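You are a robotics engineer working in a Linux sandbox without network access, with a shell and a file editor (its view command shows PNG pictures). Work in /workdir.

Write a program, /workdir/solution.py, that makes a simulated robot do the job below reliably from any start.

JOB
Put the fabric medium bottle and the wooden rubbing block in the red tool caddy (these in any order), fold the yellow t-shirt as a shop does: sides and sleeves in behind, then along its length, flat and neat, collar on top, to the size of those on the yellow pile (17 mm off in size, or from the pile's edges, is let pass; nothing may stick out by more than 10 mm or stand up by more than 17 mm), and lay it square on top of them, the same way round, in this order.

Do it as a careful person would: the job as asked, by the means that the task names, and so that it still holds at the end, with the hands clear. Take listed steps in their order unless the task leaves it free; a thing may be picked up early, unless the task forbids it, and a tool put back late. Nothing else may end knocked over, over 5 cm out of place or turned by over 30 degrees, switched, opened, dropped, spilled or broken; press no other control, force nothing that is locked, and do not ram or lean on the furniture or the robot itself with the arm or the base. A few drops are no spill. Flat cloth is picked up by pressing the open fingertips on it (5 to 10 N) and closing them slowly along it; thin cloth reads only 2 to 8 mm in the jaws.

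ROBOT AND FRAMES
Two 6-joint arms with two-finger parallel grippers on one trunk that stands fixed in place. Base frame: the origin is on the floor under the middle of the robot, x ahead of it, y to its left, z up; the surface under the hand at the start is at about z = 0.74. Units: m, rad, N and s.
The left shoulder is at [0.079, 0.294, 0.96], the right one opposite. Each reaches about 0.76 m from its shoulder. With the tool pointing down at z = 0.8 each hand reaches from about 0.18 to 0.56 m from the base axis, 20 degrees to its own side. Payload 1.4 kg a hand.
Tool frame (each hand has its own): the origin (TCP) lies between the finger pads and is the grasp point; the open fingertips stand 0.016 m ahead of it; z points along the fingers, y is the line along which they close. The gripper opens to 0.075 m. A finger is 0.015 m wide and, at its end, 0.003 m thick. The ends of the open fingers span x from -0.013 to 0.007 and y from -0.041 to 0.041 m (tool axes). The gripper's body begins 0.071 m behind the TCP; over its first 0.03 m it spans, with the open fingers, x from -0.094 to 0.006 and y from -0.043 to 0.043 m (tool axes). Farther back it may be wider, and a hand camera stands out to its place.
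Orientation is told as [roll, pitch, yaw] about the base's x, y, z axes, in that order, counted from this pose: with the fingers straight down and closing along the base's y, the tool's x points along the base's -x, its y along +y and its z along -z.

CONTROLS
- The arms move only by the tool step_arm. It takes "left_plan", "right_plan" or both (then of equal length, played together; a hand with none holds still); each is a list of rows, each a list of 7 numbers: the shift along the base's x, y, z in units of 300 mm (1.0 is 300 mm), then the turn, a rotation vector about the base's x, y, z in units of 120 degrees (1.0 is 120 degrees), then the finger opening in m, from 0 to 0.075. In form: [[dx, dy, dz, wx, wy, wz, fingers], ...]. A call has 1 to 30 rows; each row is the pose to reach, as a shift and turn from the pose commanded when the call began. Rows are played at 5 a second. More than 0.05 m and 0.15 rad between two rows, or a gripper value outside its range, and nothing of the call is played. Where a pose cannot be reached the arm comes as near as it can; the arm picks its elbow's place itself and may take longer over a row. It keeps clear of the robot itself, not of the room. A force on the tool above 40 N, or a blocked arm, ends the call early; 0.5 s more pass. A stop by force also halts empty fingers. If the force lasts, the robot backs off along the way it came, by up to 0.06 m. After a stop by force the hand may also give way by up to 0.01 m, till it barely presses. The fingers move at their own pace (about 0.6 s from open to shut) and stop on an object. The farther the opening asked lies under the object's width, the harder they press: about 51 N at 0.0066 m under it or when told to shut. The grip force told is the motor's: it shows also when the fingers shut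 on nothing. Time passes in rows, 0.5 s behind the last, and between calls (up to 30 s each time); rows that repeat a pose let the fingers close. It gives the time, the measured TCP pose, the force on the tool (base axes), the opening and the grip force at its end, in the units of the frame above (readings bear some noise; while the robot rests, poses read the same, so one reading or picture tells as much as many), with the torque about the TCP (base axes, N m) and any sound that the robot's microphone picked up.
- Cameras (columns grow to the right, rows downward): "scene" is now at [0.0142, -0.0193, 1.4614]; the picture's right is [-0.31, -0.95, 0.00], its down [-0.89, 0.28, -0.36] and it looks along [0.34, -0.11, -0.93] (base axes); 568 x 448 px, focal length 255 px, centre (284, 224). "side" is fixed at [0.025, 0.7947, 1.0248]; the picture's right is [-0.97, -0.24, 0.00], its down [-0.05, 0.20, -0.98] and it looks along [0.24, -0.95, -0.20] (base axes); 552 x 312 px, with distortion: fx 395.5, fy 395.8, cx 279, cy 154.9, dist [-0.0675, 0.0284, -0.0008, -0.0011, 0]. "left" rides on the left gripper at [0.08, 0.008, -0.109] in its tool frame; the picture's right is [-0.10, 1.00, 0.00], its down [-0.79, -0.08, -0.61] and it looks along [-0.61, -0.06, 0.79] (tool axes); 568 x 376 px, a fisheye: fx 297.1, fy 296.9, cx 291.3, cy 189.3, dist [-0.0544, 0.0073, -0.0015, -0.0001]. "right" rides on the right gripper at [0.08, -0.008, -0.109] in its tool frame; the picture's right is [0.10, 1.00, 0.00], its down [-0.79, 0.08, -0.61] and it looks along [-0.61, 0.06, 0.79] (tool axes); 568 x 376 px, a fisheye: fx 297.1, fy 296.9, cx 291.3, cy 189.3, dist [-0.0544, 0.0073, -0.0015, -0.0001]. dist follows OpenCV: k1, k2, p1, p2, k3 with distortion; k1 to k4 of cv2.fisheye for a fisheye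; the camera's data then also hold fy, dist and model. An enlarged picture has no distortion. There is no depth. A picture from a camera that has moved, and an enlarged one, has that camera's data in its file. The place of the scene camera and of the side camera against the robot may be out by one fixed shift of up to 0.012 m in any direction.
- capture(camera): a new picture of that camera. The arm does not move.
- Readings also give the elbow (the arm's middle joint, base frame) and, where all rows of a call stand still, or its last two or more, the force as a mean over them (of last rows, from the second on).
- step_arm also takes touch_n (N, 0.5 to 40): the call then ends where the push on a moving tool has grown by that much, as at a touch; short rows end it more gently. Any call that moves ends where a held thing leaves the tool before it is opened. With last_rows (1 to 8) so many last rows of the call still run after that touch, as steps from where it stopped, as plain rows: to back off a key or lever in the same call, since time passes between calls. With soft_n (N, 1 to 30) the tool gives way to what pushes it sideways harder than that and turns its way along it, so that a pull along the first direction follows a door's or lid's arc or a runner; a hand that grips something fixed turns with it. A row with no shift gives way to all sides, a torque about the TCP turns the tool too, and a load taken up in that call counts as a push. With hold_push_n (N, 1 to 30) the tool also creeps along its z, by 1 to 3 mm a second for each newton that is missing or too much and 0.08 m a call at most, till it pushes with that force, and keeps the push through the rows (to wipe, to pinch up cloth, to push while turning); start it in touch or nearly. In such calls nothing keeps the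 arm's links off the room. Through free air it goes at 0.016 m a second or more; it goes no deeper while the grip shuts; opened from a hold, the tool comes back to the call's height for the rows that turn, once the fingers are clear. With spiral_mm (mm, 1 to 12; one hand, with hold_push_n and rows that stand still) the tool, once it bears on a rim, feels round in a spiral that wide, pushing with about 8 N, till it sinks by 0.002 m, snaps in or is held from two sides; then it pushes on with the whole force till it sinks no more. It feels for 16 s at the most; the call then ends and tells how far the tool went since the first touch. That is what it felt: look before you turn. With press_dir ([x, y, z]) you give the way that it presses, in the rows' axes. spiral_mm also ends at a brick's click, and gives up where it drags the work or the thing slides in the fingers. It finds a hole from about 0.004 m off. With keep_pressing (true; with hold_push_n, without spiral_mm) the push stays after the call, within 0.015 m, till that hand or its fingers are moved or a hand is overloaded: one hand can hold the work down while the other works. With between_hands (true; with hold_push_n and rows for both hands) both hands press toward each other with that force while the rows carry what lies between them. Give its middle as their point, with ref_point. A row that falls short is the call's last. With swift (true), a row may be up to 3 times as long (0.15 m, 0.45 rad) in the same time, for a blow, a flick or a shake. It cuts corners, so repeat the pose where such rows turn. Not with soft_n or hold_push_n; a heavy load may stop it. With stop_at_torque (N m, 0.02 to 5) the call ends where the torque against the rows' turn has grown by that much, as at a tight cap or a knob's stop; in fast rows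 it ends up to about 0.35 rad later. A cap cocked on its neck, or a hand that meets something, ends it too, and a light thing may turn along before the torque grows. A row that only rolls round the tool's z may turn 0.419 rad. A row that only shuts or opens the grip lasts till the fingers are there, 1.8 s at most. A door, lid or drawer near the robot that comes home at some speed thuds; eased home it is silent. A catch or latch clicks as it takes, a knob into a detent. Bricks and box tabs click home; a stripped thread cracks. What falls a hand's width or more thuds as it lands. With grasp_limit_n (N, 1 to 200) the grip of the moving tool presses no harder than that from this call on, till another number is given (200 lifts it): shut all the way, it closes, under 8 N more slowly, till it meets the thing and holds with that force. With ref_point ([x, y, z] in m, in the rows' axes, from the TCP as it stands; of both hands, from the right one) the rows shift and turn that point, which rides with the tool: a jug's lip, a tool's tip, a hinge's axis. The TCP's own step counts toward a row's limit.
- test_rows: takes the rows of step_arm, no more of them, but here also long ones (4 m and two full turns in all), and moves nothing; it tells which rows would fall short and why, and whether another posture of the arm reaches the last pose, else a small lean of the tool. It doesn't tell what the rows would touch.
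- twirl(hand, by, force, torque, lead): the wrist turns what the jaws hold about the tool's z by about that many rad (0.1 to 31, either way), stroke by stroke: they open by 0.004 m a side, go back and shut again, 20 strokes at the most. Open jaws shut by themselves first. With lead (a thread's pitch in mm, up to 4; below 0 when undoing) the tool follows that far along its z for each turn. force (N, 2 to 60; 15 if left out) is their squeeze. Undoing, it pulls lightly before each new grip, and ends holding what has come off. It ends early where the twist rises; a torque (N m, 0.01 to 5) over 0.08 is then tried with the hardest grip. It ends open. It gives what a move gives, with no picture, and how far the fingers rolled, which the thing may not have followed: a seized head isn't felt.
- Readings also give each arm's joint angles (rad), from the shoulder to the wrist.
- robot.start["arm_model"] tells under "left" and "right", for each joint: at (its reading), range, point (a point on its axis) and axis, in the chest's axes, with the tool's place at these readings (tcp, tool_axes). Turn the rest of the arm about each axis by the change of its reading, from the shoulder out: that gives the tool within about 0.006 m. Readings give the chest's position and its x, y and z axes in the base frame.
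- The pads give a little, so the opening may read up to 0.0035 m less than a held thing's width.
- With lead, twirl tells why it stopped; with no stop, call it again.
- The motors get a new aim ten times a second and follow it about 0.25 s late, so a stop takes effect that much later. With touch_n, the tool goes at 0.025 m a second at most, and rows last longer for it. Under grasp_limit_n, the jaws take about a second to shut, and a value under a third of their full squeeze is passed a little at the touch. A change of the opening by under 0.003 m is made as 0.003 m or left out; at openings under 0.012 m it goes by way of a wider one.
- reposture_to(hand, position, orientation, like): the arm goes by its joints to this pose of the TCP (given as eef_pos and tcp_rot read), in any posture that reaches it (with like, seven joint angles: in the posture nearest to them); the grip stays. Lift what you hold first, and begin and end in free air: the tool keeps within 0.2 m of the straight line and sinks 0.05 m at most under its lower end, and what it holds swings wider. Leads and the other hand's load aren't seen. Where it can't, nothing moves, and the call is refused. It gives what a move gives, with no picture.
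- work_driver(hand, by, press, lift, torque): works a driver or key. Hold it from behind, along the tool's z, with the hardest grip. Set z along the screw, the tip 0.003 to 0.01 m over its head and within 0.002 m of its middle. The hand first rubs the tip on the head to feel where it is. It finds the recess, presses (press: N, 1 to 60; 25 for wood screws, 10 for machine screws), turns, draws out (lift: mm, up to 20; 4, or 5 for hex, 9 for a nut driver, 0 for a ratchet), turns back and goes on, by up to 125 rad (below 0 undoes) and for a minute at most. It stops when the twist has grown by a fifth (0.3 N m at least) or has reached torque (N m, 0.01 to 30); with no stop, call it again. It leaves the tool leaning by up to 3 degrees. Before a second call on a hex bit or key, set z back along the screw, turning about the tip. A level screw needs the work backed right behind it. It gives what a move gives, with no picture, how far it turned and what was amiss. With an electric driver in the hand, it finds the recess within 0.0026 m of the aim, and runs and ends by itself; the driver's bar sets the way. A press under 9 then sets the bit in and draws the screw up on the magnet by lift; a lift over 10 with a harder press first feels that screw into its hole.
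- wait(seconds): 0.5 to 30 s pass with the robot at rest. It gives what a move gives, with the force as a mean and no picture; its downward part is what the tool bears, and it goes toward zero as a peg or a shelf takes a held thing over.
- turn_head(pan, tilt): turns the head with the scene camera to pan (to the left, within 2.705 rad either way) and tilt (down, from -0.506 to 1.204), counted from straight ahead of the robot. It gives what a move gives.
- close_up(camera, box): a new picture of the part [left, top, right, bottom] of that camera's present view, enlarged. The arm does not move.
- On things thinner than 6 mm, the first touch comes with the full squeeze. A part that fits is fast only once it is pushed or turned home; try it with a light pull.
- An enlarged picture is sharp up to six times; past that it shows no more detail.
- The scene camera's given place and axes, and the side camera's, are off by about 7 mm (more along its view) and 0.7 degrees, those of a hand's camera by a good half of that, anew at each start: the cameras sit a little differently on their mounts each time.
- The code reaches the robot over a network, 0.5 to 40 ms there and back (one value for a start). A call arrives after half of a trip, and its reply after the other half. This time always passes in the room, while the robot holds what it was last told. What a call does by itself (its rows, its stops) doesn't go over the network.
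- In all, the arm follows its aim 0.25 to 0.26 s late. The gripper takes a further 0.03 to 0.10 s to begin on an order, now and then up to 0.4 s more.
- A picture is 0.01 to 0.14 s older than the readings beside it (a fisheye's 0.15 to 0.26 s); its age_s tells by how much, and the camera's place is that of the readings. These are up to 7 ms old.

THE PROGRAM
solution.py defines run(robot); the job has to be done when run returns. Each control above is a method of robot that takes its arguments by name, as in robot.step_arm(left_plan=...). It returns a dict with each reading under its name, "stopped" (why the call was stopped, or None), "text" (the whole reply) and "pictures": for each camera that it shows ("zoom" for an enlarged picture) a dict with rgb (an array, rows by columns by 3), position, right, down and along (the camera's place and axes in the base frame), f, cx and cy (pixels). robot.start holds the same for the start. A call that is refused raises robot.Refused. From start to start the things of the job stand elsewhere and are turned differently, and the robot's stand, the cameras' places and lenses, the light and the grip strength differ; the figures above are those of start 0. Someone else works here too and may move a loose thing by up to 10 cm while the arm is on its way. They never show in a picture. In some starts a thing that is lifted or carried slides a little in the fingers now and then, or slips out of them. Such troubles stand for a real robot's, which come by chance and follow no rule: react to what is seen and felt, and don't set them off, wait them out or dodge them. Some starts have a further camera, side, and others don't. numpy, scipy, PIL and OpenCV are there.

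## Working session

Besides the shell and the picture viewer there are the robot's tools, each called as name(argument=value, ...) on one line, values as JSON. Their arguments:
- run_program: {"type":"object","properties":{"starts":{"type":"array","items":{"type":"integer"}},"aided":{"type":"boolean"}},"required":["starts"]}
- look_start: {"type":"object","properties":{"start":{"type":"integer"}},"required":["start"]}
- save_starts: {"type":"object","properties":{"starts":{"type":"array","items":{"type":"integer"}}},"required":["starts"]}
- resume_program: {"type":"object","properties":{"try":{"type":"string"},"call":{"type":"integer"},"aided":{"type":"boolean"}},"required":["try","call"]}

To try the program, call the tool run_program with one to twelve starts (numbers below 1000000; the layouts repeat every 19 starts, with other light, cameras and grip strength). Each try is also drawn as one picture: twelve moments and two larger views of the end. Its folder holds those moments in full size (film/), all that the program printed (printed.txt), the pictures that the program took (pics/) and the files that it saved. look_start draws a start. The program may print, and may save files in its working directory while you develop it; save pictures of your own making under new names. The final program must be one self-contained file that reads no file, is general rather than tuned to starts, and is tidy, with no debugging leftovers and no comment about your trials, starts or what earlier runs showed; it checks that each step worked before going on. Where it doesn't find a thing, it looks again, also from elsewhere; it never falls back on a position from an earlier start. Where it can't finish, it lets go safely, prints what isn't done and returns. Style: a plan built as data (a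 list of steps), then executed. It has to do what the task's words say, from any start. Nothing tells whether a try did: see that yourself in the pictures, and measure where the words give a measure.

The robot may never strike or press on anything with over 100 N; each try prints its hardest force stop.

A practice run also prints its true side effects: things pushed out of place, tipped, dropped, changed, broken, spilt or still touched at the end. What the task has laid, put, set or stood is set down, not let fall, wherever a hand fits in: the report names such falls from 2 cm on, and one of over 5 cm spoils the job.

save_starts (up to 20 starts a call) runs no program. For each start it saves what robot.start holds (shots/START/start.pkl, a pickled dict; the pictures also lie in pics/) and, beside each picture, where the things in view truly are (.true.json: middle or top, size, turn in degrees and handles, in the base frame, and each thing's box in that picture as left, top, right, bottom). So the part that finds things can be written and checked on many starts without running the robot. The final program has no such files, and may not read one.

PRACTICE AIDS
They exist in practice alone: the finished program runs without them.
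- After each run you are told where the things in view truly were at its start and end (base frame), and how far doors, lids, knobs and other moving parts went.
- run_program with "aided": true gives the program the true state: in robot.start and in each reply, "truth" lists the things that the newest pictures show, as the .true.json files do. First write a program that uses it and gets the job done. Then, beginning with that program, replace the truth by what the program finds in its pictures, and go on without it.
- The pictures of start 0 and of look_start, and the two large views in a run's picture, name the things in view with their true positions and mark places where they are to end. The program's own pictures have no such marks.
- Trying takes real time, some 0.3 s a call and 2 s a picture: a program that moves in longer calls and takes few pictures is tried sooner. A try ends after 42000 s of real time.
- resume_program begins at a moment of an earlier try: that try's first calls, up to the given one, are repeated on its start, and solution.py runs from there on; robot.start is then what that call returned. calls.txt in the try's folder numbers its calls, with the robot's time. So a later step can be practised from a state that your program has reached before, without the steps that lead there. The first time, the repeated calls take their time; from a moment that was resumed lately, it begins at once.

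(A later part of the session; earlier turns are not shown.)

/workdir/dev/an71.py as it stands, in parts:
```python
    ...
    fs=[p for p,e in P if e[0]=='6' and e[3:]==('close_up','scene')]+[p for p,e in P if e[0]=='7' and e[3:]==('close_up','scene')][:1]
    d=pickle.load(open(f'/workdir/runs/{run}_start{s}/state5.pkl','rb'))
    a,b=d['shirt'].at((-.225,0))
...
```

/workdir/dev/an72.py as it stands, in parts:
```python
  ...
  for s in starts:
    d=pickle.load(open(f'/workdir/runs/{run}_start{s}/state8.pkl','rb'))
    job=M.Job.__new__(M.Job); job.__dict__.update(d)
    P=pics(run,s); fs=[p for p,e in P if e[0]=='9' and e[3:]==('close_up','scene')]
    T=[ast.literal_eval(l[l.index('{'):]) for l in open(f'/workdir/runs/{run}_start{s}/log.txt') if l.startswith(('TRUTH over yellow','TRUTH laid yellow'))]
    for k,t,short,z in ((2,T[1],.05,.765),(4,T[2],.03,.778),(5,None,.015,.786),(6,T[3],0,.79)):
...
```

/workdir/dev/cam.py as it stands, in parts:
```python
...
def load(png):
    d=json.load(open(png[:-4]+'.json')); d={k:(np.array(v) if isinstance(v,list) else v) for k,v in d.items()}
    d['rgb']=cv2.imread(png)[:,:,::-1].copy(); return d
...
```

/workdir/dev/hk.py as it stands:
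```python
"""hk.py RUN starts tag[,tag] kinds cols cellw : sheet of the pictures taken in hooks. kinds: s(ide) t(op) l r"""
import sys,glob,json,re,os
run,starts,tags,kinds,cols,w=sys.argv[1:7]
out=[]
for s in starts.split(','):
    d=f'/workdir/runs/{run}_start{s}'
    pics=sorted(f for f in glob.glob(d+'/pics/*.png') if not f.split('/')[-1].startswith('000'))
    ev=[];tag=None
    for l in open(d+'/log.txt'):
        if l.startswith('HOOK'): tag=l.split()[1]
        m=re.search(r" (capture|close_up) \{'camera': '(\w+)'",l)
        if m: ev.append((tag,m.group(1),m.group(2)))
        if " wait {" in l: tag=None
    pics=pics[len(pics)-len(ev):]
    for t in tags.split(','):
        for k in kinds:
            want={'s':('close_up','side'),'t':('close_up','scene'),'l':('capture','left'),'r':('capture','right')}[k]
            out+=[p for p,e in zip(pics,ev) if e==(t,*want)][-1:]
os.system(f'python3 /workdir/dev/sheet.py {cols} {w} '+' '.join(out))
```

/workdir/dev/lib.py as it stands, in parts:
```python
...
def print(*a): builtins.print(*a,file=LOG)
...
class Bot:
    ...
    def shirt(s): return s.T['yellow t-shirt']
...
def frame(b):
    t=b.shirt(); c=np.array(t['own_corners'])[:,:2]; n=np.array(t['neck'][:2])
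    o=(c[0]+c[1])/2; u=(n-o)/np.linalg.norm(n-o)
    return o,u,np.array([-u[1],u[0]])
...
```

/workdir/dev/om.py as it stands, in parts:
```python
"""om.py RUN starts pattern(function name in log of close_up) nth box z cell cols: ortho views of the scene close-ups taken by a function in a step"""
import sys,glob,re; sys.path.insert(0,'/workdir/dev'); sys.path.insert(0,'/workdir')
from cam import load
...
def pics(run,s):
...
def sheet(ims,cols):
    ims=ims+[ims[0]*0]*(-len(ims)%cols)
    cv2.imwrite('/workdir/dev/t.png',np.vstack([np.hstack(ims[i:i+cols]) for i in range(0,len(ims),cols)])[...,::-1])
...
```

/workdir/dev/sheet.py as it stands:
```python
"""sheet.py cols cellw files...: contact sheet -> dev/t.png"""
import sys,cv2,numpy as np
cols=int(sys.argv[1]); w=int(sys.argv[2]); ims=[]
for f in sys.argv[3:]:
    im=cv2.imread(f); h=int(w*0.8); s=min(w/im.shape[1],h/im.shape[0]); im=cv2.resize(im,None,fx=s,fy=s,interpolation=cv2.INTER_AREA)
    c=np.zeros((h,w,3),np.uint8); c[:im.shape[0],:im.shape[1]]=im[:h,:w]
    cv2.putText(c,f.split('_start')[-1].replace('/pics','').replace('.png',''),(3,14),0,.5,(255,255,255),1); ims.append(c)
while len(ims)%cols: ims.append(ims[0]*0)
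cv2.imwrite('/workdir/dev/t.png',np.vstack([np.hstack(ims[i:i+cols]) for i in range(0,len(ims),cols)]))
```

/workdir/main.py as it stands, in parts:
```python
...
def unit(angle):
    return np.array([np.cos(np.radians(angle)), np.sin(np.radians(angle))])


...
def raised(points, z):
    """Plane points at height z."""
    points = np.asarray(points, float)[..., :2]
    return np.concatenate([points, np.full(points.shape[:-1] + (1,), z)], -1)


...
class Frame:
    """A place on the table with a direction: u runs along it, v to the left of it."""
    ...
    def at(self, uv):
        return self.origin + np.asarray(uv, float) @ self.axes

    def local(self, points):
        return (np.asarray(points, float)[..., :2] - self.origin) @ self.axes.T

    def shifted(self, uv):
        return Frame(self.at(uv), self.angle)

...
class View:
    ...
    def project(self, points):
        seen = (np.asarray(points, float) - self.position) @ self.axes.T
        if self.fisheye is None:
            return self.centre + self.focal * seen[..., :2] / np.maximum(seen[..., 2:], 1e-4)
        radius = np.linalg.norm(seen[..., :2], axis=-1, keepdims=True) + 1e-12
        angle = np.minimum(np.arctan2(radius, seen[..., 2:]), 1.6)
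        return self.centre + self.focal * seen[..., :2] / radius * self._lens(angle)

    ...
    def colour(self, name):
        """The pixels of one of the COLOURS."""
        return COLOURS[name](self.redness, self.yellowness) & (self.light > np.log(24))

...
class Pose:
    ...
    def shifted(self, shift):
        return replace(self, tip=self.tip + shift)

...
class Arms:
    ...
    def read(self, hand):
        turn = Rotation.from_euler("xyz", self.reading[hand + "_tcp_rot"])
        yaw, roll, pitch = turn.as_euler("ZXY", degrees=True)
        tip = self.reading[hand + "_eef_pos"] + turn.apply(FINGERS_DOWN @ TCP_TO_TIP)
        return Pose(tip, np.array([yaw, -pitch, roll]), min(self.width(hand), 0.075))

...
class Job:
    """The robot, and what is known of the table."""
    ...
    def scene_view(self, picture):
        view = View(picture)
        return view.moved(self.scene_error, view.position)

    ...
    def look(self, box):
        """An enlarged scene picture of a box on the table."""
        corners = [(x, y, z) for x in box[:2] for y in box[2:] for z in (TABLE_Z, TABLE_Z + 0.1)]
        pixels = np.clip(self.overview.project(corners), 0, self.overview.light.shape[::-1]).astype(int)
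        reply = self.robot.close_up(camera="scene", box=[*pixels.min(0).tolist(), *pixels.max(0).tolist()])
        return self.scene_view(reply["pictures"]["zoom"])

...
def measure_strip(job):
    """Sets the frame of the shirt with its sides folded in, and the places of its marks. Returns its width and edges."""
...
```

```bash
cd /workdir; cat > dev/an73.py <<'EOF'
import sys,pickle,ast,time; sys.path[:0]=['/workdir/dev','/workdir']
from om import *
import main as M
np.set_printoptions(precision=0,suppress=True,linewidth=190)
def seams(view,frame,z,box):
    grid=np.stack(np.meshgrid(np.arange(box[0],box[1],.001),np.arange(box[2],box[3],.001),indexing='ij'),-1)
    px=(view.project(raised(frame.at(grid),z))-.5).astype(np.float32)
    light=cv2.remap(view.light,px[...,0],px[...,1],cv2.INTER_LINEAR)
    cloth=cv2.remap(view.colour('cloth').astype(np.float32),px[...,0],px[...,1],cv2.INTER_LINEAR)>.5
    cloth=ndimage.binary_erosion(cloth,iterations=4)
    dark=cv2.morphologyEx(cv2.GaussianBlur(light,(0,0),.7),cv2.MORPH_BLACKHAT,np.ones((5,5)))
    return cv2.GaussianBlur(np.minimum(dark,.1)*cloth,(0,0),1.3).astype(np.float32),cloth
TB=(-.085,-.005,-.075,.075)
def match(view,guess,z,tmpl,reach=.05):
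    found=[]
    t=tmpl-cv2.GaussianBlur(tmpl,(0,0),5)
    for a in np.arange(-21,22,3):
        f=Frame(guess.origin,guess.angle+a)
        im,_=seams(view,f,z,np.add(TB,(-reach,reach,-reach,reach))); im=im-cv2.GaussianBlur(im,(0,0),5)
        r=cv2.matchTemplate(im,t,cv2.TM_CCORR)/np.square(t).sum()
        ij=np.unravel_index(r.argmax(),r.shape)
        found.append((r.max(),f.shifted(np.array(ij)*.001-reach)))
    return max(found,key=lambda f:f[0])
ims=[]
for run,starts in (('035',(10,2,4,18,12)),):
  for s in starts:
    d=pickle.load(open(f'/workdir/runs/{run}_start{s}/state8.pkl','rb'))
    d5=pickle.load(open(f'/workdir/runs/{run}_start{s}/state5.pkl','rb'))
    job=M.Job.__new__(M.Job); job.__dict__.update(d)
    j5=M.Job.__new__(M.Job); j5.__dict__.update(d5)
    P=pics(run,s); fs=[p for p,e in P if e[0]=='9' and e[3:]==('close_up','scene')]
    v5=job.scene_view(load([p for p,e in P if e[0]=='6' and e[3:]==('close_up','scene')][0])); j5.look=lambda b:v5
    measure_strip(j5)
    tm,_=seams(v5,j5.shirt,.752,TB)
    show=lambda a,w=400,h=240:np.pad(np.repeat(np.clip(a[::-1,::-1,None]*4000,0,255).astype(np.uint8),3,2),((0,h),(0,w),(0,0)))[:h,:w]
    ims.append(show(tm))
    T=[ast.literal_eval(l[l.index('{'):]) for l in open(f'/workdir/runs/{run}_start{s}/log.txt') if l.startswith(('TRUTH over yellow','TRUTH laid yellow'))]
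    for k,t,short,z in ((2,T[1],.05,.79),(4,T[2],.03,.795),(6,T[3],0,.80)):
        view=job.scene_view(load(fs[k])); g=job.pile.shifted((.112+short,0)); t0=time.time()
        c,f=match(view,g,z,tm)
        print(s,k,'fit',job.pile.local(f.at((-.016,j5.marks[0][1])))*1000,round(f.angle-job.pile.angle),'score',round(float(c),2),'true',t and (job.pile.local(t['neck'][:2])*1000,t['neck'][2]),round(time.time()-t0,2))
        im=np.ascontiguousarray(load(fs[k])['rgb']).copy()
        ij=np.argwhere(tm>.035)*.001+(TB[0],TB[2]); px=view.project(raised(f.at(ij),z))
        for p in px[::3]: cv2.circle(im,tuple(p.astype(int)),0,(255,0,0),-1)
        c0=view.project(raised(g.origin,z)).astype(int); im=np.pad(im,((200,200),(200,200),(0,0)))
        ims.append(np.ascontiguousarray(im[c0[1]+130:c0[1]+370,c0[0]:c0[0]+400]))
sheet(ims,4)
EOF
python3 dev/an73.py
```

```text
10 2 fit [145.  -7.] -21 score 0.17 true (array([140.,  -6.]), 0.763) 0.24
10 4 fit [137. -14.] -3 score 0.56 true (array([137.,  -8.]), 0.774) 0.25
10 6 fit [82. -0.] 9 score 0.66 true (array([89.,  5.]), 0.794) 0.24
2 2 fit [132.  25.] 6 score 0.44 true (array([123.,  26.]), 0.78) 0.2
2 4 fit [122.  17.] 12 score 0.76 true (array([117.,  20.]), 0.789) 0.19
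2 6 fit [78. 36.] 21 score 0.61 true (array([79., 34.]), 0.796) 0.2
4 2 fit [152.  -1.] -21 score 0.44 true (array([133.,  -1.]), 0.762) 0.18
4 4 fit [139.  -4.] -18 score 0.5 true (array([128.,  -1.]), 0.769) 0.18
4 6 fit [130.  -5.] -9 score 0.5 true (array([100.,  18.]), 0.813) 0.18
18 2 fit [148.  -7.] -18 score 0.4 true (array([132.,  -7.]), 0.764) 0.19
18 4 fit [134. -11.] -3 score 0.7 true (array([132.,  -8.]), 0.775) 0.21
18 6 fit [ 89. -12.] 3 score 0.93 true (array([92., -8.]), 0.788) 0.18
12 2 fit [147.  30.] -15 score 0.38 true (array([139.,  25.]), 0.764) 0.23
12 4 fit [135.  29.] -6 score 0.53 true (array([136.,  26.]), 0.774) 0.23
12 6 fit [86. 57.] 21 score 0.56 true (array([90., 60.]), 0.783) 0.24
```

View /workdir/dev/t.png

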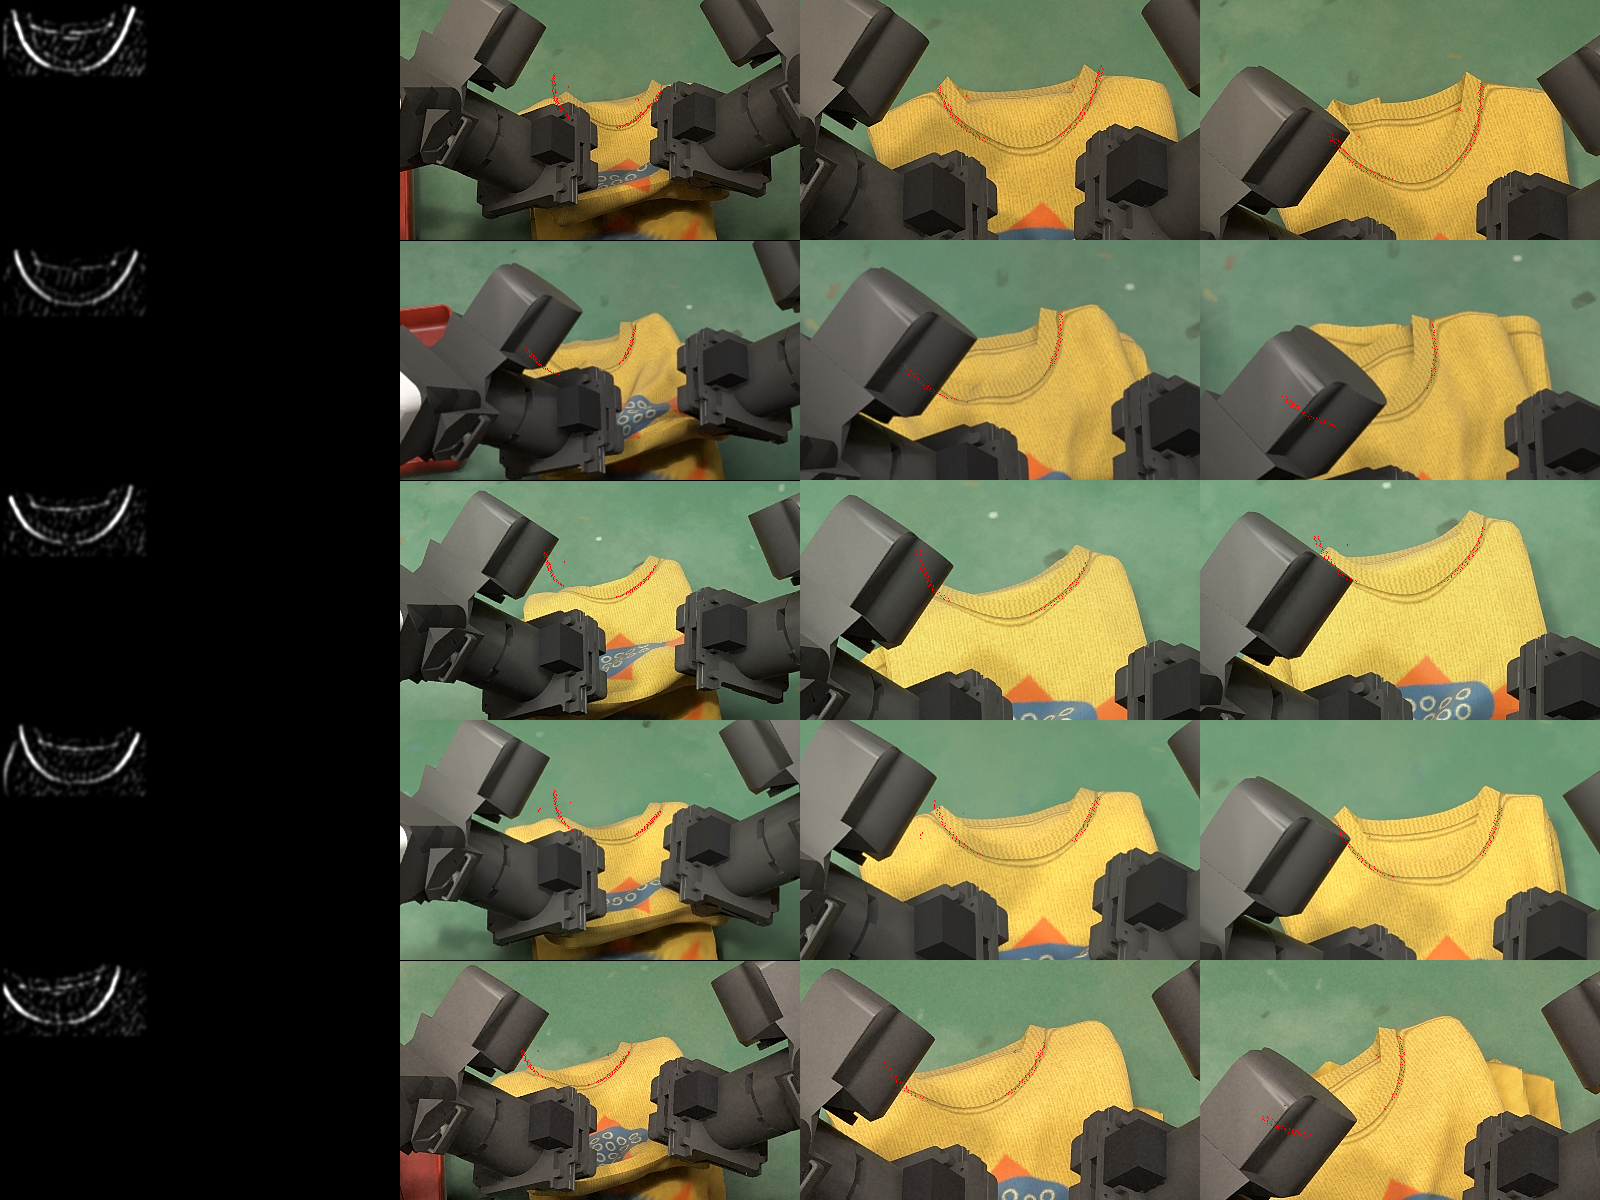

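```bash
cd /workdir; cat > dev/an74.py <<'EOF'
import sys,pickle,ast,time; sys.path[:0]=['/workdir/dev','/workdir']
from om import *
import main as M
np.set_printoptions(precision=1,suppress=True,linewidth=190)
def seams(view,frame,z,box):
    grid=np.stack(np.meshgrid(np.arange(box[0],box[1],.001),np.arange(box[2],box[3],.001),indexing='ij'),-1)
    px=(view.project(raised(frame.at(grid),z))-.5).astype(np.float32)
    light=cv2.remap(view.light,px[...,0],px[...,1],cv2.INTER_LINEAR)
    cloth=cv2.remap(view.colour('cloth').astype(np.float32),px[...,0],px[...,1],cv2.INTER_LINEAR)>.5
    cloth=ndimage.binary_erosion(cloth,iterations=4)
    dark=cv2.morphologyEx(cv2.GaussianBlur(light,(0,0),.7),cv2.MORPH_BLACKHAT,np.ones((5,5)))
    return cv2.GaussianBlur(np.minimum(dark,.1)*cloth,(0,0),1.3).astype(np.float32),grid
for run,starts in (('035',(10,2,4,18,12)),('034',(9,18,4))):
  for s in starts:
    d5=pickle.load(open(f'/workdir/runs/{run}_start{s}/state5.pkl','rb'))
    j5=M.Job.__new__(M.Job); j5.__dict__.update(d5)
    P=pics(run,s)
    v5=j5.scene_view(load([p for p,e in P if e[0]=='6' and e[3:]==('close_up','scene')][0])); j5.look=lambda b:v5
    measure_strip(j5)
    f=j5.shirt.shifted(j5.marks[0])
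    im,g=seams(v5,f,.752,(-.1,.01,-.09,.09))
    out=[]
    for a in range(100,261,16):
        r=np.arange(.05,.085,.0005); p=np.outer(r,unit(a))
        val=ndimage.map_coordinates(im,((p-(-.1,-.09))/.001).T,order=1)
        out.append(r[val.argmax()]*1000)
    print(run,s,np.array(out),j5.marks.ravel()*1000)
EOF
python3 dev/an74.py
```

```text
035 10 [54.  65.5 70.  74.5 76.  76.  74.  69.  63.5 60.  59.5] [   0.    -0.4 -172.9   16.4]
035 2 [56.  64.5 67.  68.5 70.5 69.  68.5 66.  63.  61.5 53.5] [   0.1   -2.6 -164.8   15.8]
035 4 [58.5 66.5 68.5 69.5 69.5 74.  67.5 64.5 61.5 60.  59. ] [  -0.     1.5 -164.3   15.1]
035 18 [60.5 62.5 66.  68.5 69.  67.  67.5 66.  63.  61.  52.5] [  -0.2   -5.8 -162.1   12.1]
035 12 [54.5 63.5 65.5 67.5 68.  68.  69.  68.  64.5 62.  60.5] [  -0.3   15.7 -164.7   16.7]
034 9 [54.  63.5 66.5 66.5 67.5 69.  65.5 62.5 60.5 59.5 61. ] [  -0.    -5.5 -162.8    3.5]
034 18 [53.  62.5 63.5 65.5 66.5 66.  65.5 64.  62.  61.5 50. ] [  -0.3  -12.9 -162.1    4.7]
034 4 [54.5 64.  68.  68.  68.5 68.  65.5 62.5 60.5 59.5 53. ] [  -0.2  -10.8 -164.4    2.7]
```

```bash
cd /workdir; for s in 10 18 4 2 12; do echo == $s; grep -h "^width\|^held\|measure_packet\|^LAY" runs/035_start$s/log.txt | cut -c1-170; grep -h "grip<pinch" runs/035_start$s/log.txt | cut -c1-150 | tail -4; done; for s in 18 12 9; do echo == $s; grep -h "^held\|measure_packet" runs/034_start$s/log.txt | cut -c1-170;grep -h "grip<pinch" runs/034_start$s/log.txt | cut -c1-150 | tail -4; done
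```

```text
== 10
width 0.17229038154469642 Frame(origin=array([ 0.6792, -0.1697]), angle=np.float64(-5.7719096786485755)) [[ 0.     -0.0004]
held {'left': array([-0.2183,  0.0491]), 'right': array([-0.2183, -0.0537])}
   > measure_packet (Frame(origin=array([ 0.4609, -0.1505]), angle=-6.939549592358008), np.float64(0.2182))
   > measure_packet (Frame(origin=array([ 0.7072, -0.1044]), angle=-5.033207453856156), np.float64(0.2171))
held {'left': array([-0.1856,  0.0524]), 'right': array([-0.1839, -0.0544])}
LAY [ 0.0369 -0.0116] -3.1781696831187904
LAY [ 0.0188 -0.0067] -1.819940326713126
LAY [-0.0007 -0.0002] -0.006828645062595173
#126 t=146.4 rt=3375 grip<pinch n=1 L p=[ 0.467  -0.0989  0.7499] e=[ 2 -7  6] lean=[-98  40   3] F=[-2.0, 2.9, 8.4] w=0.0048 g=57.1
#126 t=146.4 rt=3375 grip<pinch n=1 R p=[ 0.4566 -0.2012  0.7485] e=[3 2 6] lean=[78 37 -3] F=[-1.4, -0.5, 8.1] w=0.0039 g=57.0
#201 t=227.3 rt=4857 grip<pinch n=1 L p=[ 0.527  -0.0359  0.749 ] e=[ 5 -6  6] lean=[-98  44   5] F=[-8.9, 6.2, 6.9] w=0.0042 g=57.0
#201 t=227.3 rt=4857 grip<pinch n=1 R p=[ 0.5193 -0.1424  0.7478] e=[7 2 6] lean=[78 37 -4] F=[-1.4, -0.9, 8.9] w=0.0042 g=57.0
== 18
width 0.17493766395835914 Frame(origin=array([ 0.6781, -0.1602]), angle=np.float64(-2.719774692372262)) [[-0.0002 -0.0058]
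held {'left': array([-0.2173,  0.0491]), 'right': array([-0.218 , -0.0544])}
   > measure_packet (Frame(origin=array([ 0.4612, -0.1472]), angle=-1.6140412925806142), np.float64(0.2225))
   > measure_packet (Frame(origin=array([ 0.7169, -0.0969]), angle=-3.1759351158196543), np.float64(0.2245))
held {'left': array([-0.1912,  0.0492]), 'right': array([-0.194 , -0.0545])}
LAY [ 0.0255 -0.0033] -1.002700397113719
LAY [ 0.0207 -0.0084] -1.878255162867695
LAY [ 0.0024 -0.0067] -1.699679382532824
#115 t=136.3 rt=3055 grip<pinch n=1 L p=[ 0.4633 -0.1008  0.7494] e=[ 3 -5  6] lean=[-98  40   3] F=[-6.8, 6.0, 7.1] w=0.0072 g=11.5
#115 t=136.3 rt=3055 grip<pinch n=1 R p=[ 0.4577 -0.2042  0.7481] e=[2 2 6] lean=[78 37 -4] F=[-1.4, -1.2, 8.9] w=0.0072 g=5.8
#204 t=236.3 rt=4832 grip<pinch n=1 L p=[ 0.5287 -0.0371  0.7495] e=[ 6 -8  6] lean=[-99  42   5] F=[3.8, 0.6, 8.8] w=0.0082 g=15.6
#204 t=236.3 rt=4832 grip<pinch n=1 R p=[ 0.5201 -0.1405  0.7476] e=[4 3 6] lean=[78 37 -4] F=[0.9, -0.9, 8.0] w=0.0031 g=58.0
== 4
width 0.1690443142585893 Frame(origin=array([ 0.7578, -0.1682]), angle=np.float64(-6.157793388366518)) [[-0.      0.0015]
held {'left': array([-0.2207,  0.0464]), 'right': array([-0.2198, -0.0534])}
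   > measure_packet (Frame(origin=array([ 0.5575, -0.1571]), angle=-6.262753666432546), np.float64(0.2394))
   > measure_packet (Frame(origin=array([ 0.744 , -0.0917]), angle=2.101362685043612), np.float64(0.2423))
   > measure_packet (Frame(origin=array([ 0.7518, -0.0906]), angle=2.6186143848897667), np.float64(0.2427))
   > measure_packet (Frame(origin=array([ 0.7518, -0.1026]), angle=-0.8358745755694903), np.float64(0.2422))
held {'left': array([-0.2069,  0.0508]), 'right': array([-0.209, -0.053])}
LAY [ 0.011  -0.0098] -2.8359389325322533
LAY [ 0.0051 -0.0118] -2.8018111410485056
LAY [ 0.018  -0.0055] -1.2194827826939516
#119 t=140.7 rt=3299 grip<pinch n=1 L p=[ 0.5434 -0.0983  0.7492] e=[ 6 -7  6] lean=[-87  46   3] F=[1.4, 1.0, 8.8] w=0.007 g=13.7
#119 t=140.7 rt=3299 grip<pinch n=1 R p=[ 0.5335 -0.1977  0.7495] e=[2 5 6] lean=[78 38  1] F=[4.2, -1.4, 8.1] w=0.0046 g=53.3
#215 t=247.0 rt=5208 grip<pinch n=1 L p=[ 0.5456 -0.0488  0.749 ] e=[ 7 -6  6] lean=[-93  40   5] F=[2.4, -0.6, 8.3] w=0.0068 g=44.4
#215 t=247.0 rt=5208 grip<pinch n=1 R p=[ 0.542  -0.1525  0.7491] e=[7 2 6] lean=[78 37 -1] F=[-1.9, -0.3, 8.5] w=0.0046 g=53.0
== 2
width 0.17278194580591788 Frame(origin=array([ 0.7183, -0.168 ]), angle=np.float64(-6.220323074176709)) [[ 0.0001 -0.0026]
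held {'left': array([-0.2182,  0.0509]), 'right': array([-0.2186, -0.0525])}
   > measure_packet (Frame(origin=array([ 0.5101, -0.1467]), angle=-6.020603731052149), np.float64(0.2266))
   > measure_packet (Frame(origin=array([ 0.7214, -0.1644]), angle=-4.359749429495952), np.float64(0.2285))
held {'left': array([-0.2   ,  0.0496]), 'right': array([-0.1976, -0.0546])}
LAY [ 0.0217 -0.0284] -8.554534479210144
LAY [0.0099 0.0007] 0.659500954780651
LAY [0.0019 0.007 ] 1.7918195389456693
#151 t=173.5 rt=3861 grip<pinch n=1 L p=[ 0.5068 -0.0937  0.7488] e=[ 3 -5  6] lean=[-86  33  -1] F=[1.7, -1.2, 8.3] w=0.0055 g=36.0
#151 t=173.5 rt=3861 grip<pinch n=1 R p=[ 0.4953 -0.1965  0.7488] e=[3 4 6] lean=[78 37 -3] F=[-3.8, -0.2, 7.8] w=0.0048 g=50.8
#260 t=289.0 rt=5754 grip<pinch n=1 L p=[ 0.5257 -0.0998  0.7473] e=[ 6 -6  6] lean=[-80  34  -1] F=[7.8, -4.4, 8.5] w=0.0029 g=50.6
#260 t=289.0 rt=5754 grip<pinch n=1 R p=[ 0.5202 -0.2038  0.7483] e=[6 2 6] lean=[78 37 -3] F=[-5.8, -0.5, 9.0] w=0.0064 g=37.5
== 12
width 0.17329799553082173 Frame(origin=array([ 0.6848, -0.1719]), angle=np.float64(-6.134124673462992)) [[-0.0003  0.0157]
held {'left': array([-0.2174,  0.0463]), 'right': array([-0.2191, -0.0537])}
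   > measure_packet (Frame(origin=array([ 0.4752, -0.1575]), angle=-8.131470742879255), np.float64(0.2289))
   > measure_packet (Frame(origin=array([ 0.7222, -0.1142]), angle=-3.907179264232026), np.float64(0.2302))
held {'left': array([-0.1984,  0.0508]), 'right': array([-0.1995, -0.051 ])}
LAY [ 0.0173 -0.0379] -11.63023818643128
LAY [ 0.0154 -0.0288] -7.8138603712281824
LAY [-0.0001 -0.0083] -2.311080436320831
#118 t=136.5 rt=2959 grip<pinch n=1 R p=[ 0.4613 -0.2019  0.7484] e=[0 1 6] lean=[78 37 -2] F=[-1.7, 0.3, 9.1] w=0.0039 g=58.1
#193 t=216.1 rt=4518 grip<pinch n=1 L p=[ 0.5278 -0.05    0.7487] e=[ 7 -8  6] lean=[-98  40   2] F=[-8.5, 4.6, 8.1] w=0.0068 g=37.2
#193 t=216.1 rt=4518 grip<pinch n=1 R p=[ 0.5205 -0.153   0.7483] e=[7 6 6] lean=[78 37 -2] F=[-0.8, -1.1, 9.0] w=0.0022 g=57.9
#201 t=223.1 rt=4807 grip<pinch n=1 R p=[ 0.5196 -0.1515  0.7479] e=[6 8 6] lean=[78 37 -2] F=[-6.6, 0.0, 9.2] w=0.0026 g=57.8
== 18
held {'left': array([-0.2154,  0.0467]), 'right': array([-0.2165, -0.0519])}
   > measure_packet (Frame(origin=array([ 0.4561, -0.1615]), angle=-8.801958156305666), np.float64(0.219))
   > measure_packet (Frame(origin=array([ 0.7108, -0.1006]), angle=-4.235986380018097), np.float64(0.2191))
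held {'left': array([-0.1898,  0.0529]), 'right': array([-0.1892, -0.0519])}
#119 t=135.7 rt=1592 grip<pinch n=1 L p=[ 0.4652 -0.0992  0.7485] e=[ 4 -8  6] lean=[-98  40   3] F=[-6.9, 5.3, 10.3] w=0.007 g=10.6
#119 t=135.7 rt=1592 grip<pinch n=1 R p=[ 0.458  -0.1975  0.7478] e=[4 4 6] lean=[78 38 -4] F=[-1.0, -0.2, 8.8] w=0.0077 g=9.1
#196 t=230.1 rt=2782 grip<pinch n=1 L p=[ 0.5254 -0.0339  0.7488] e=[ 5 -5  6] lean=[-98  40   4] F=[-5.9, 4.7, 8.5] w=0.0048 g=58.3
#196 t=230.1 rt=2782 grip<pinch n=1 R p=[ 0.5183 -0.1384  0.7478] e=[5 4 6] lean=[78 37 -3] F=[0.1, -0.2, 8.6] w=0.0065 g=15.8
== 12
held {'left': array([-0.213 ,  0.0521]), 'right': array([-0.2176, -0.0525])}
   > measure_packet (Frame(origin=array([ 0.4674, -0.1446]), angle=-2.4923810372926365), np.float64(0.2277))
   > measure_packet (Frame(origin=array([ 0.7279, -0.1117]), angle=-4.987340690569131), np.float64(0.2302))
held {'left': array([-0.1995,  0.0512]), 'right': array([-0.1996, -0.0541])}
#155 t=162.5 rt=2265 grip<pinch n=1 L p=[ 0.474  -0.0942  0.7488] e=[ 0 -7  6] lean=[-98  40   1] F=[-3.2, 3.5, 7.4] w=0.0082 g=12.2
#155 t=162.5 rt=2265 grip<pinch n=1 R p=[ 0.4649 -0.1986  0.7489] e=[3 4 6] lean=[78 37 -1] F=[-2.5, -0.6, 8.3] w=0.0041 g=58.0
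#219 t=238.6 rt=3317 grip<pinch n=1 L p=[ 0.5335 -0.0433  0.7488] e=[ 6 -7  6] lean=[-92  40   0] F=[-9.4, 4.7, 8.1] w=0.0063 g=57.7
#219 t=238.6 rt=3317 grip<pinch n=1 R p=[ 0.5244 -0.1483  0.7498] e=[6 2 6] lean=[78 37 -2] F=[-4.1, -1.7, 8.5] w=0.0054 g=58.1
== 9
held {'left': array([-0.2195,  0.0508]), 'right': array([-0.2189, -0.0506])}
   > measure_packet (Frame(origin=array([ 0.5382, -0.1633]), angle=-12.240590496775955), np.float64(0.2358))
   > measure_packet (Frame(origin=array([ 0.7457, -0.1044]), angle=-3.5807291970876705), np.float64(0.2408))
held {'left': array([-0.2101,  0.0509]), 'right': array([-0.211 , -0.0568])}
#154 t=167.0 rt=2072 grip<pinch n=1 L p=[ 0.5354 -0.0873  0.7492] e=[ 3 -8  6] lean=[-93  47  -1] F=[4.4, -1.8, 8.0] w=0.0072 g=10.1
#154 t=167.0 rt=2072 grip<pinch n=1 R p=[ 0.5272 -0.1883  0.7485] e=[3 4 6] lean=[78 37  3] F=[-7.2, 0.9, 8.5] w=0.008 g=9.5
#230 t=259.1 rt=3036 grip<pinch n=1 L p=[ 0.5392 -0.0405  0.7487] e=[ 4 -5  6] lean=[-93  40   0] F=[-9.5, 5.7, 7.5] w=0.005 g=58.3
#230 t=259.1 rt=3036 grip<pinch n=1 R p=[ 0.5316 -0.1479  0.7486] e=[ 6 -1  6] lean=[78 37  1] F=[-0.9, 0.1, 8.0] w=0.0056 g=58.3
```

```bash
cd /workdir; python3 dev/hk.py 034 18,12,9 folded,done st 4 470
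```

```text
(no output)
```

View /workdir/dev/t.png

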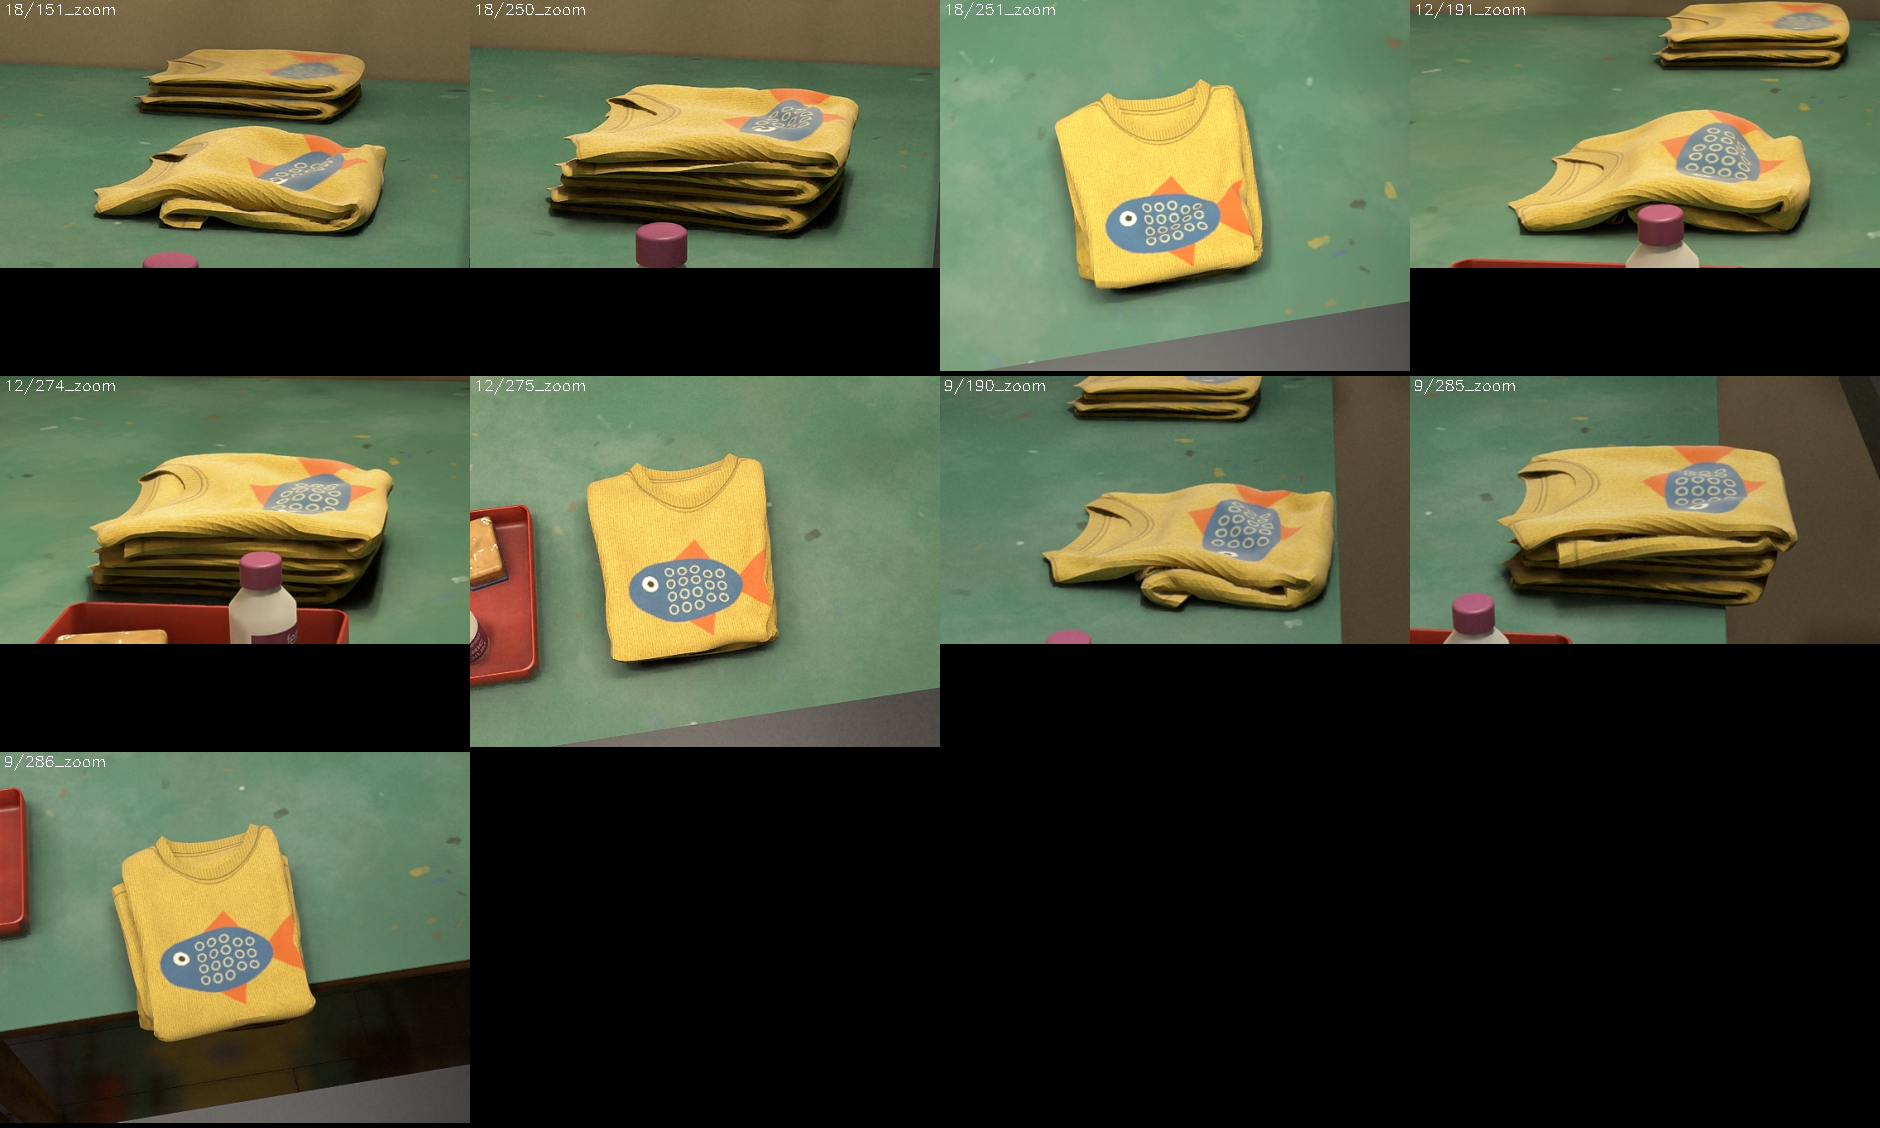

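```bash
cd /workdir; cat > dev/an75.py <<'EOF'
import sys,re,ast,pickle,numpy as np
sys.path[:0]=['/workdir']
import main as M
np.set_printoptions(precision=0,suppress=True,linewidth=200)
for run,starts in (('034',(18,12,9)),('035',(10,18,4,2))):
  for s in starts:
    L=open(f'/workdir/runs/{run}_start{s}/log.txt').read().split('\n')
    i=max(k for k,l in enumerate(L) if l.startswith('HOOK laid'))
    H={}
    for l in L[:i+3]:
        m=re.search(r' ([LR]) p=\[(.*?)\]',l)
        if m: H[m[1]]=np.array(m[2].split(),float)
    d=pickle.load(open(f'/workdir/runs/{run}_start{s}/state9.pkl','rb'))
    j=[k for k,l in enumerate(L) if l.startswith('TRUTH done yellow')][0]
    t=ast.literal_eval(L[j][L[j].index('{'):]); p=ast.literal_eval(L[j+1][L[j+1].index('{'):])
    f=M.Frame(np.array(p['centre'][:2]),p['yaw']+90); c=f.local(t['corners']); c=c[np.lexsort((c[:,1]>0,c[:,0]>0))]
    print(run,s,'hands',d['pile'].local(H['L'])*1000,d['pile'].local(H['R'])*1000,(H['L'][2]-.78)*1000//1,'len',round(d['packet_length']*1000),'fold',c[1]*1000,c[0]*1000,'neck',f.local(t['neck'])*1000,'pile est-true',f.local(d['pile'].origin)*1000,round(d['pile'].angle-f.angle,1))
EOF
python3 dev/an75.py; grep -h DRAWN runs/035_start{10,18,4,2,12}/log.txt | sed 's/Frame(origin=array//g; s/np.float64//g' | cut -c1-150
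```

```text
034 18 hands [-96.  55.] [-100.  -51.] 12.0 len 219 fold [-121.   72.] [-113.  -86.] neck [ 90. -10.] pile est-true [-1. -2.] 0.6
034 12 hands [-91.  51.] [-93. -53.] 14.0 len 230 fold [-114.   83.] [-103.  -82.] neck [ 98. -14.] pile est-true [-5. -1.] -2.3
034 9 hands [-87.  55.] [-90. -60.] 13.0 len 241 fold [-119.   71.] [-108.  -85.] neck [107.  -4.] pile est-true [-1.  0.] -0.3
035 10 hands [-101.   51.] [-92. -54.] 14.0 len 217 fold [-118.   71.] [-105.  -87.] neck [88.  3.] pile est-true [-2. -3.] 0.4
035 18 hands [-92.  47.] [-95. -52.] 14.0 len 225 fold [-123.   73.] [-99. -93.] neck [89. -3.] pile est-true [-1.  0.] 0.8
035 4 hands [-93.  53.] [-88. -51.] 12.0 len 242 fold [-133.   89.] [-98. -67.] neck [103.  21.] pile est-true [ 2. -5.] -0.2
035 2 hands [-95.  48.] [-81. -52.] 13.0 len 228 fold [-94.  81.] [-105.  -85.] neck [84. 31.] pile est-true [ 7. -3.] 0.1
DRAWN ([ 0.348 , -0.0836]), angle=(-1.5054937226145584)) ([ 0.348 , -0.0837]), angle=(-1.4381400708064753))
DRAWN ([ 0.348 , -0.0837]), angle=(-1.4381400708064753)) ([ 0.3479, -0.0836]), angle=(-1.4834788971510553))
DRAWN ([ 0.3479, -0.0836]), angle=(-1.4834788971510553)) ([ 0.348, -0.084]), angle=(-1.58756399388958))
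DRAWN ([ 0.352 , -0.0763]), angle=(-1.2279326542173927)) ([ 0.3519, -0.0765]), angle=(-1.1639332908118625))
DRAWN ([ 0.3519, -0.0765]), angle=(-1.1639332908118625)) ([ 0.352 , -0.0765]), angle=(-1.2566255571197307))
DRAWN ([ 0.352 , -0.0765]), angle=(-1.2566255571197307)) ([ 0.352 , -0.0766]), angle=(-1.2495286849517393))
DRAWN ([ 0.3586, -0.0976]), angle=(0.17871316808672688)) ([ 0.3582, -0.0949]), angle=(0.5828697173067059))
DRAWN ([ 0.3582, -0.0949]), angle=(0.5828697173067059)) ([ 0.3589, -0.0971]), angle=(0.08381337845195624))
DRAWN ([ 0.3589, -0.0971]), angle=(0.08381337845195624)) ([ 0.359 , -0.0976]), angle=(-0.235477986103592))
DRAWN ([ 0.3447, -0.1365]), angle=(-0.37811342999699527)) ([ 0.3444, -0.1361]), angle=(-0.11825725613761273))
DRAWN ([ 0.3444, -0.1361]), angle=(-0.11825725613761273)) ([ 0.3451, -0.1369]), angle=(-0.6143018235908981))
DRAWN ([ 0.3451, -0.1369]), angle=(-0.6143018235908981)) ([ 0.345, -0.137]), angle=(-0.8916337992209024))
DRAWN ([ 0.3561, -0.0919]), angle=(-3.0295191431742863)) ([ 0.3562, -0.0914]), angle=(-2.632067071091881))
DRAWN ([ 0.3562, -0.0914]), angle=(-2.632067071091881)) ([ 0.3561, -0.0918]), angle=(-2.8222599943310085))
DRAWN ([ 0.3561, -0.0918]), angle=(-2.8222599943310085)) ([ 0.3561, -0.0917]), angle=(-2.9329315946985317))
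```

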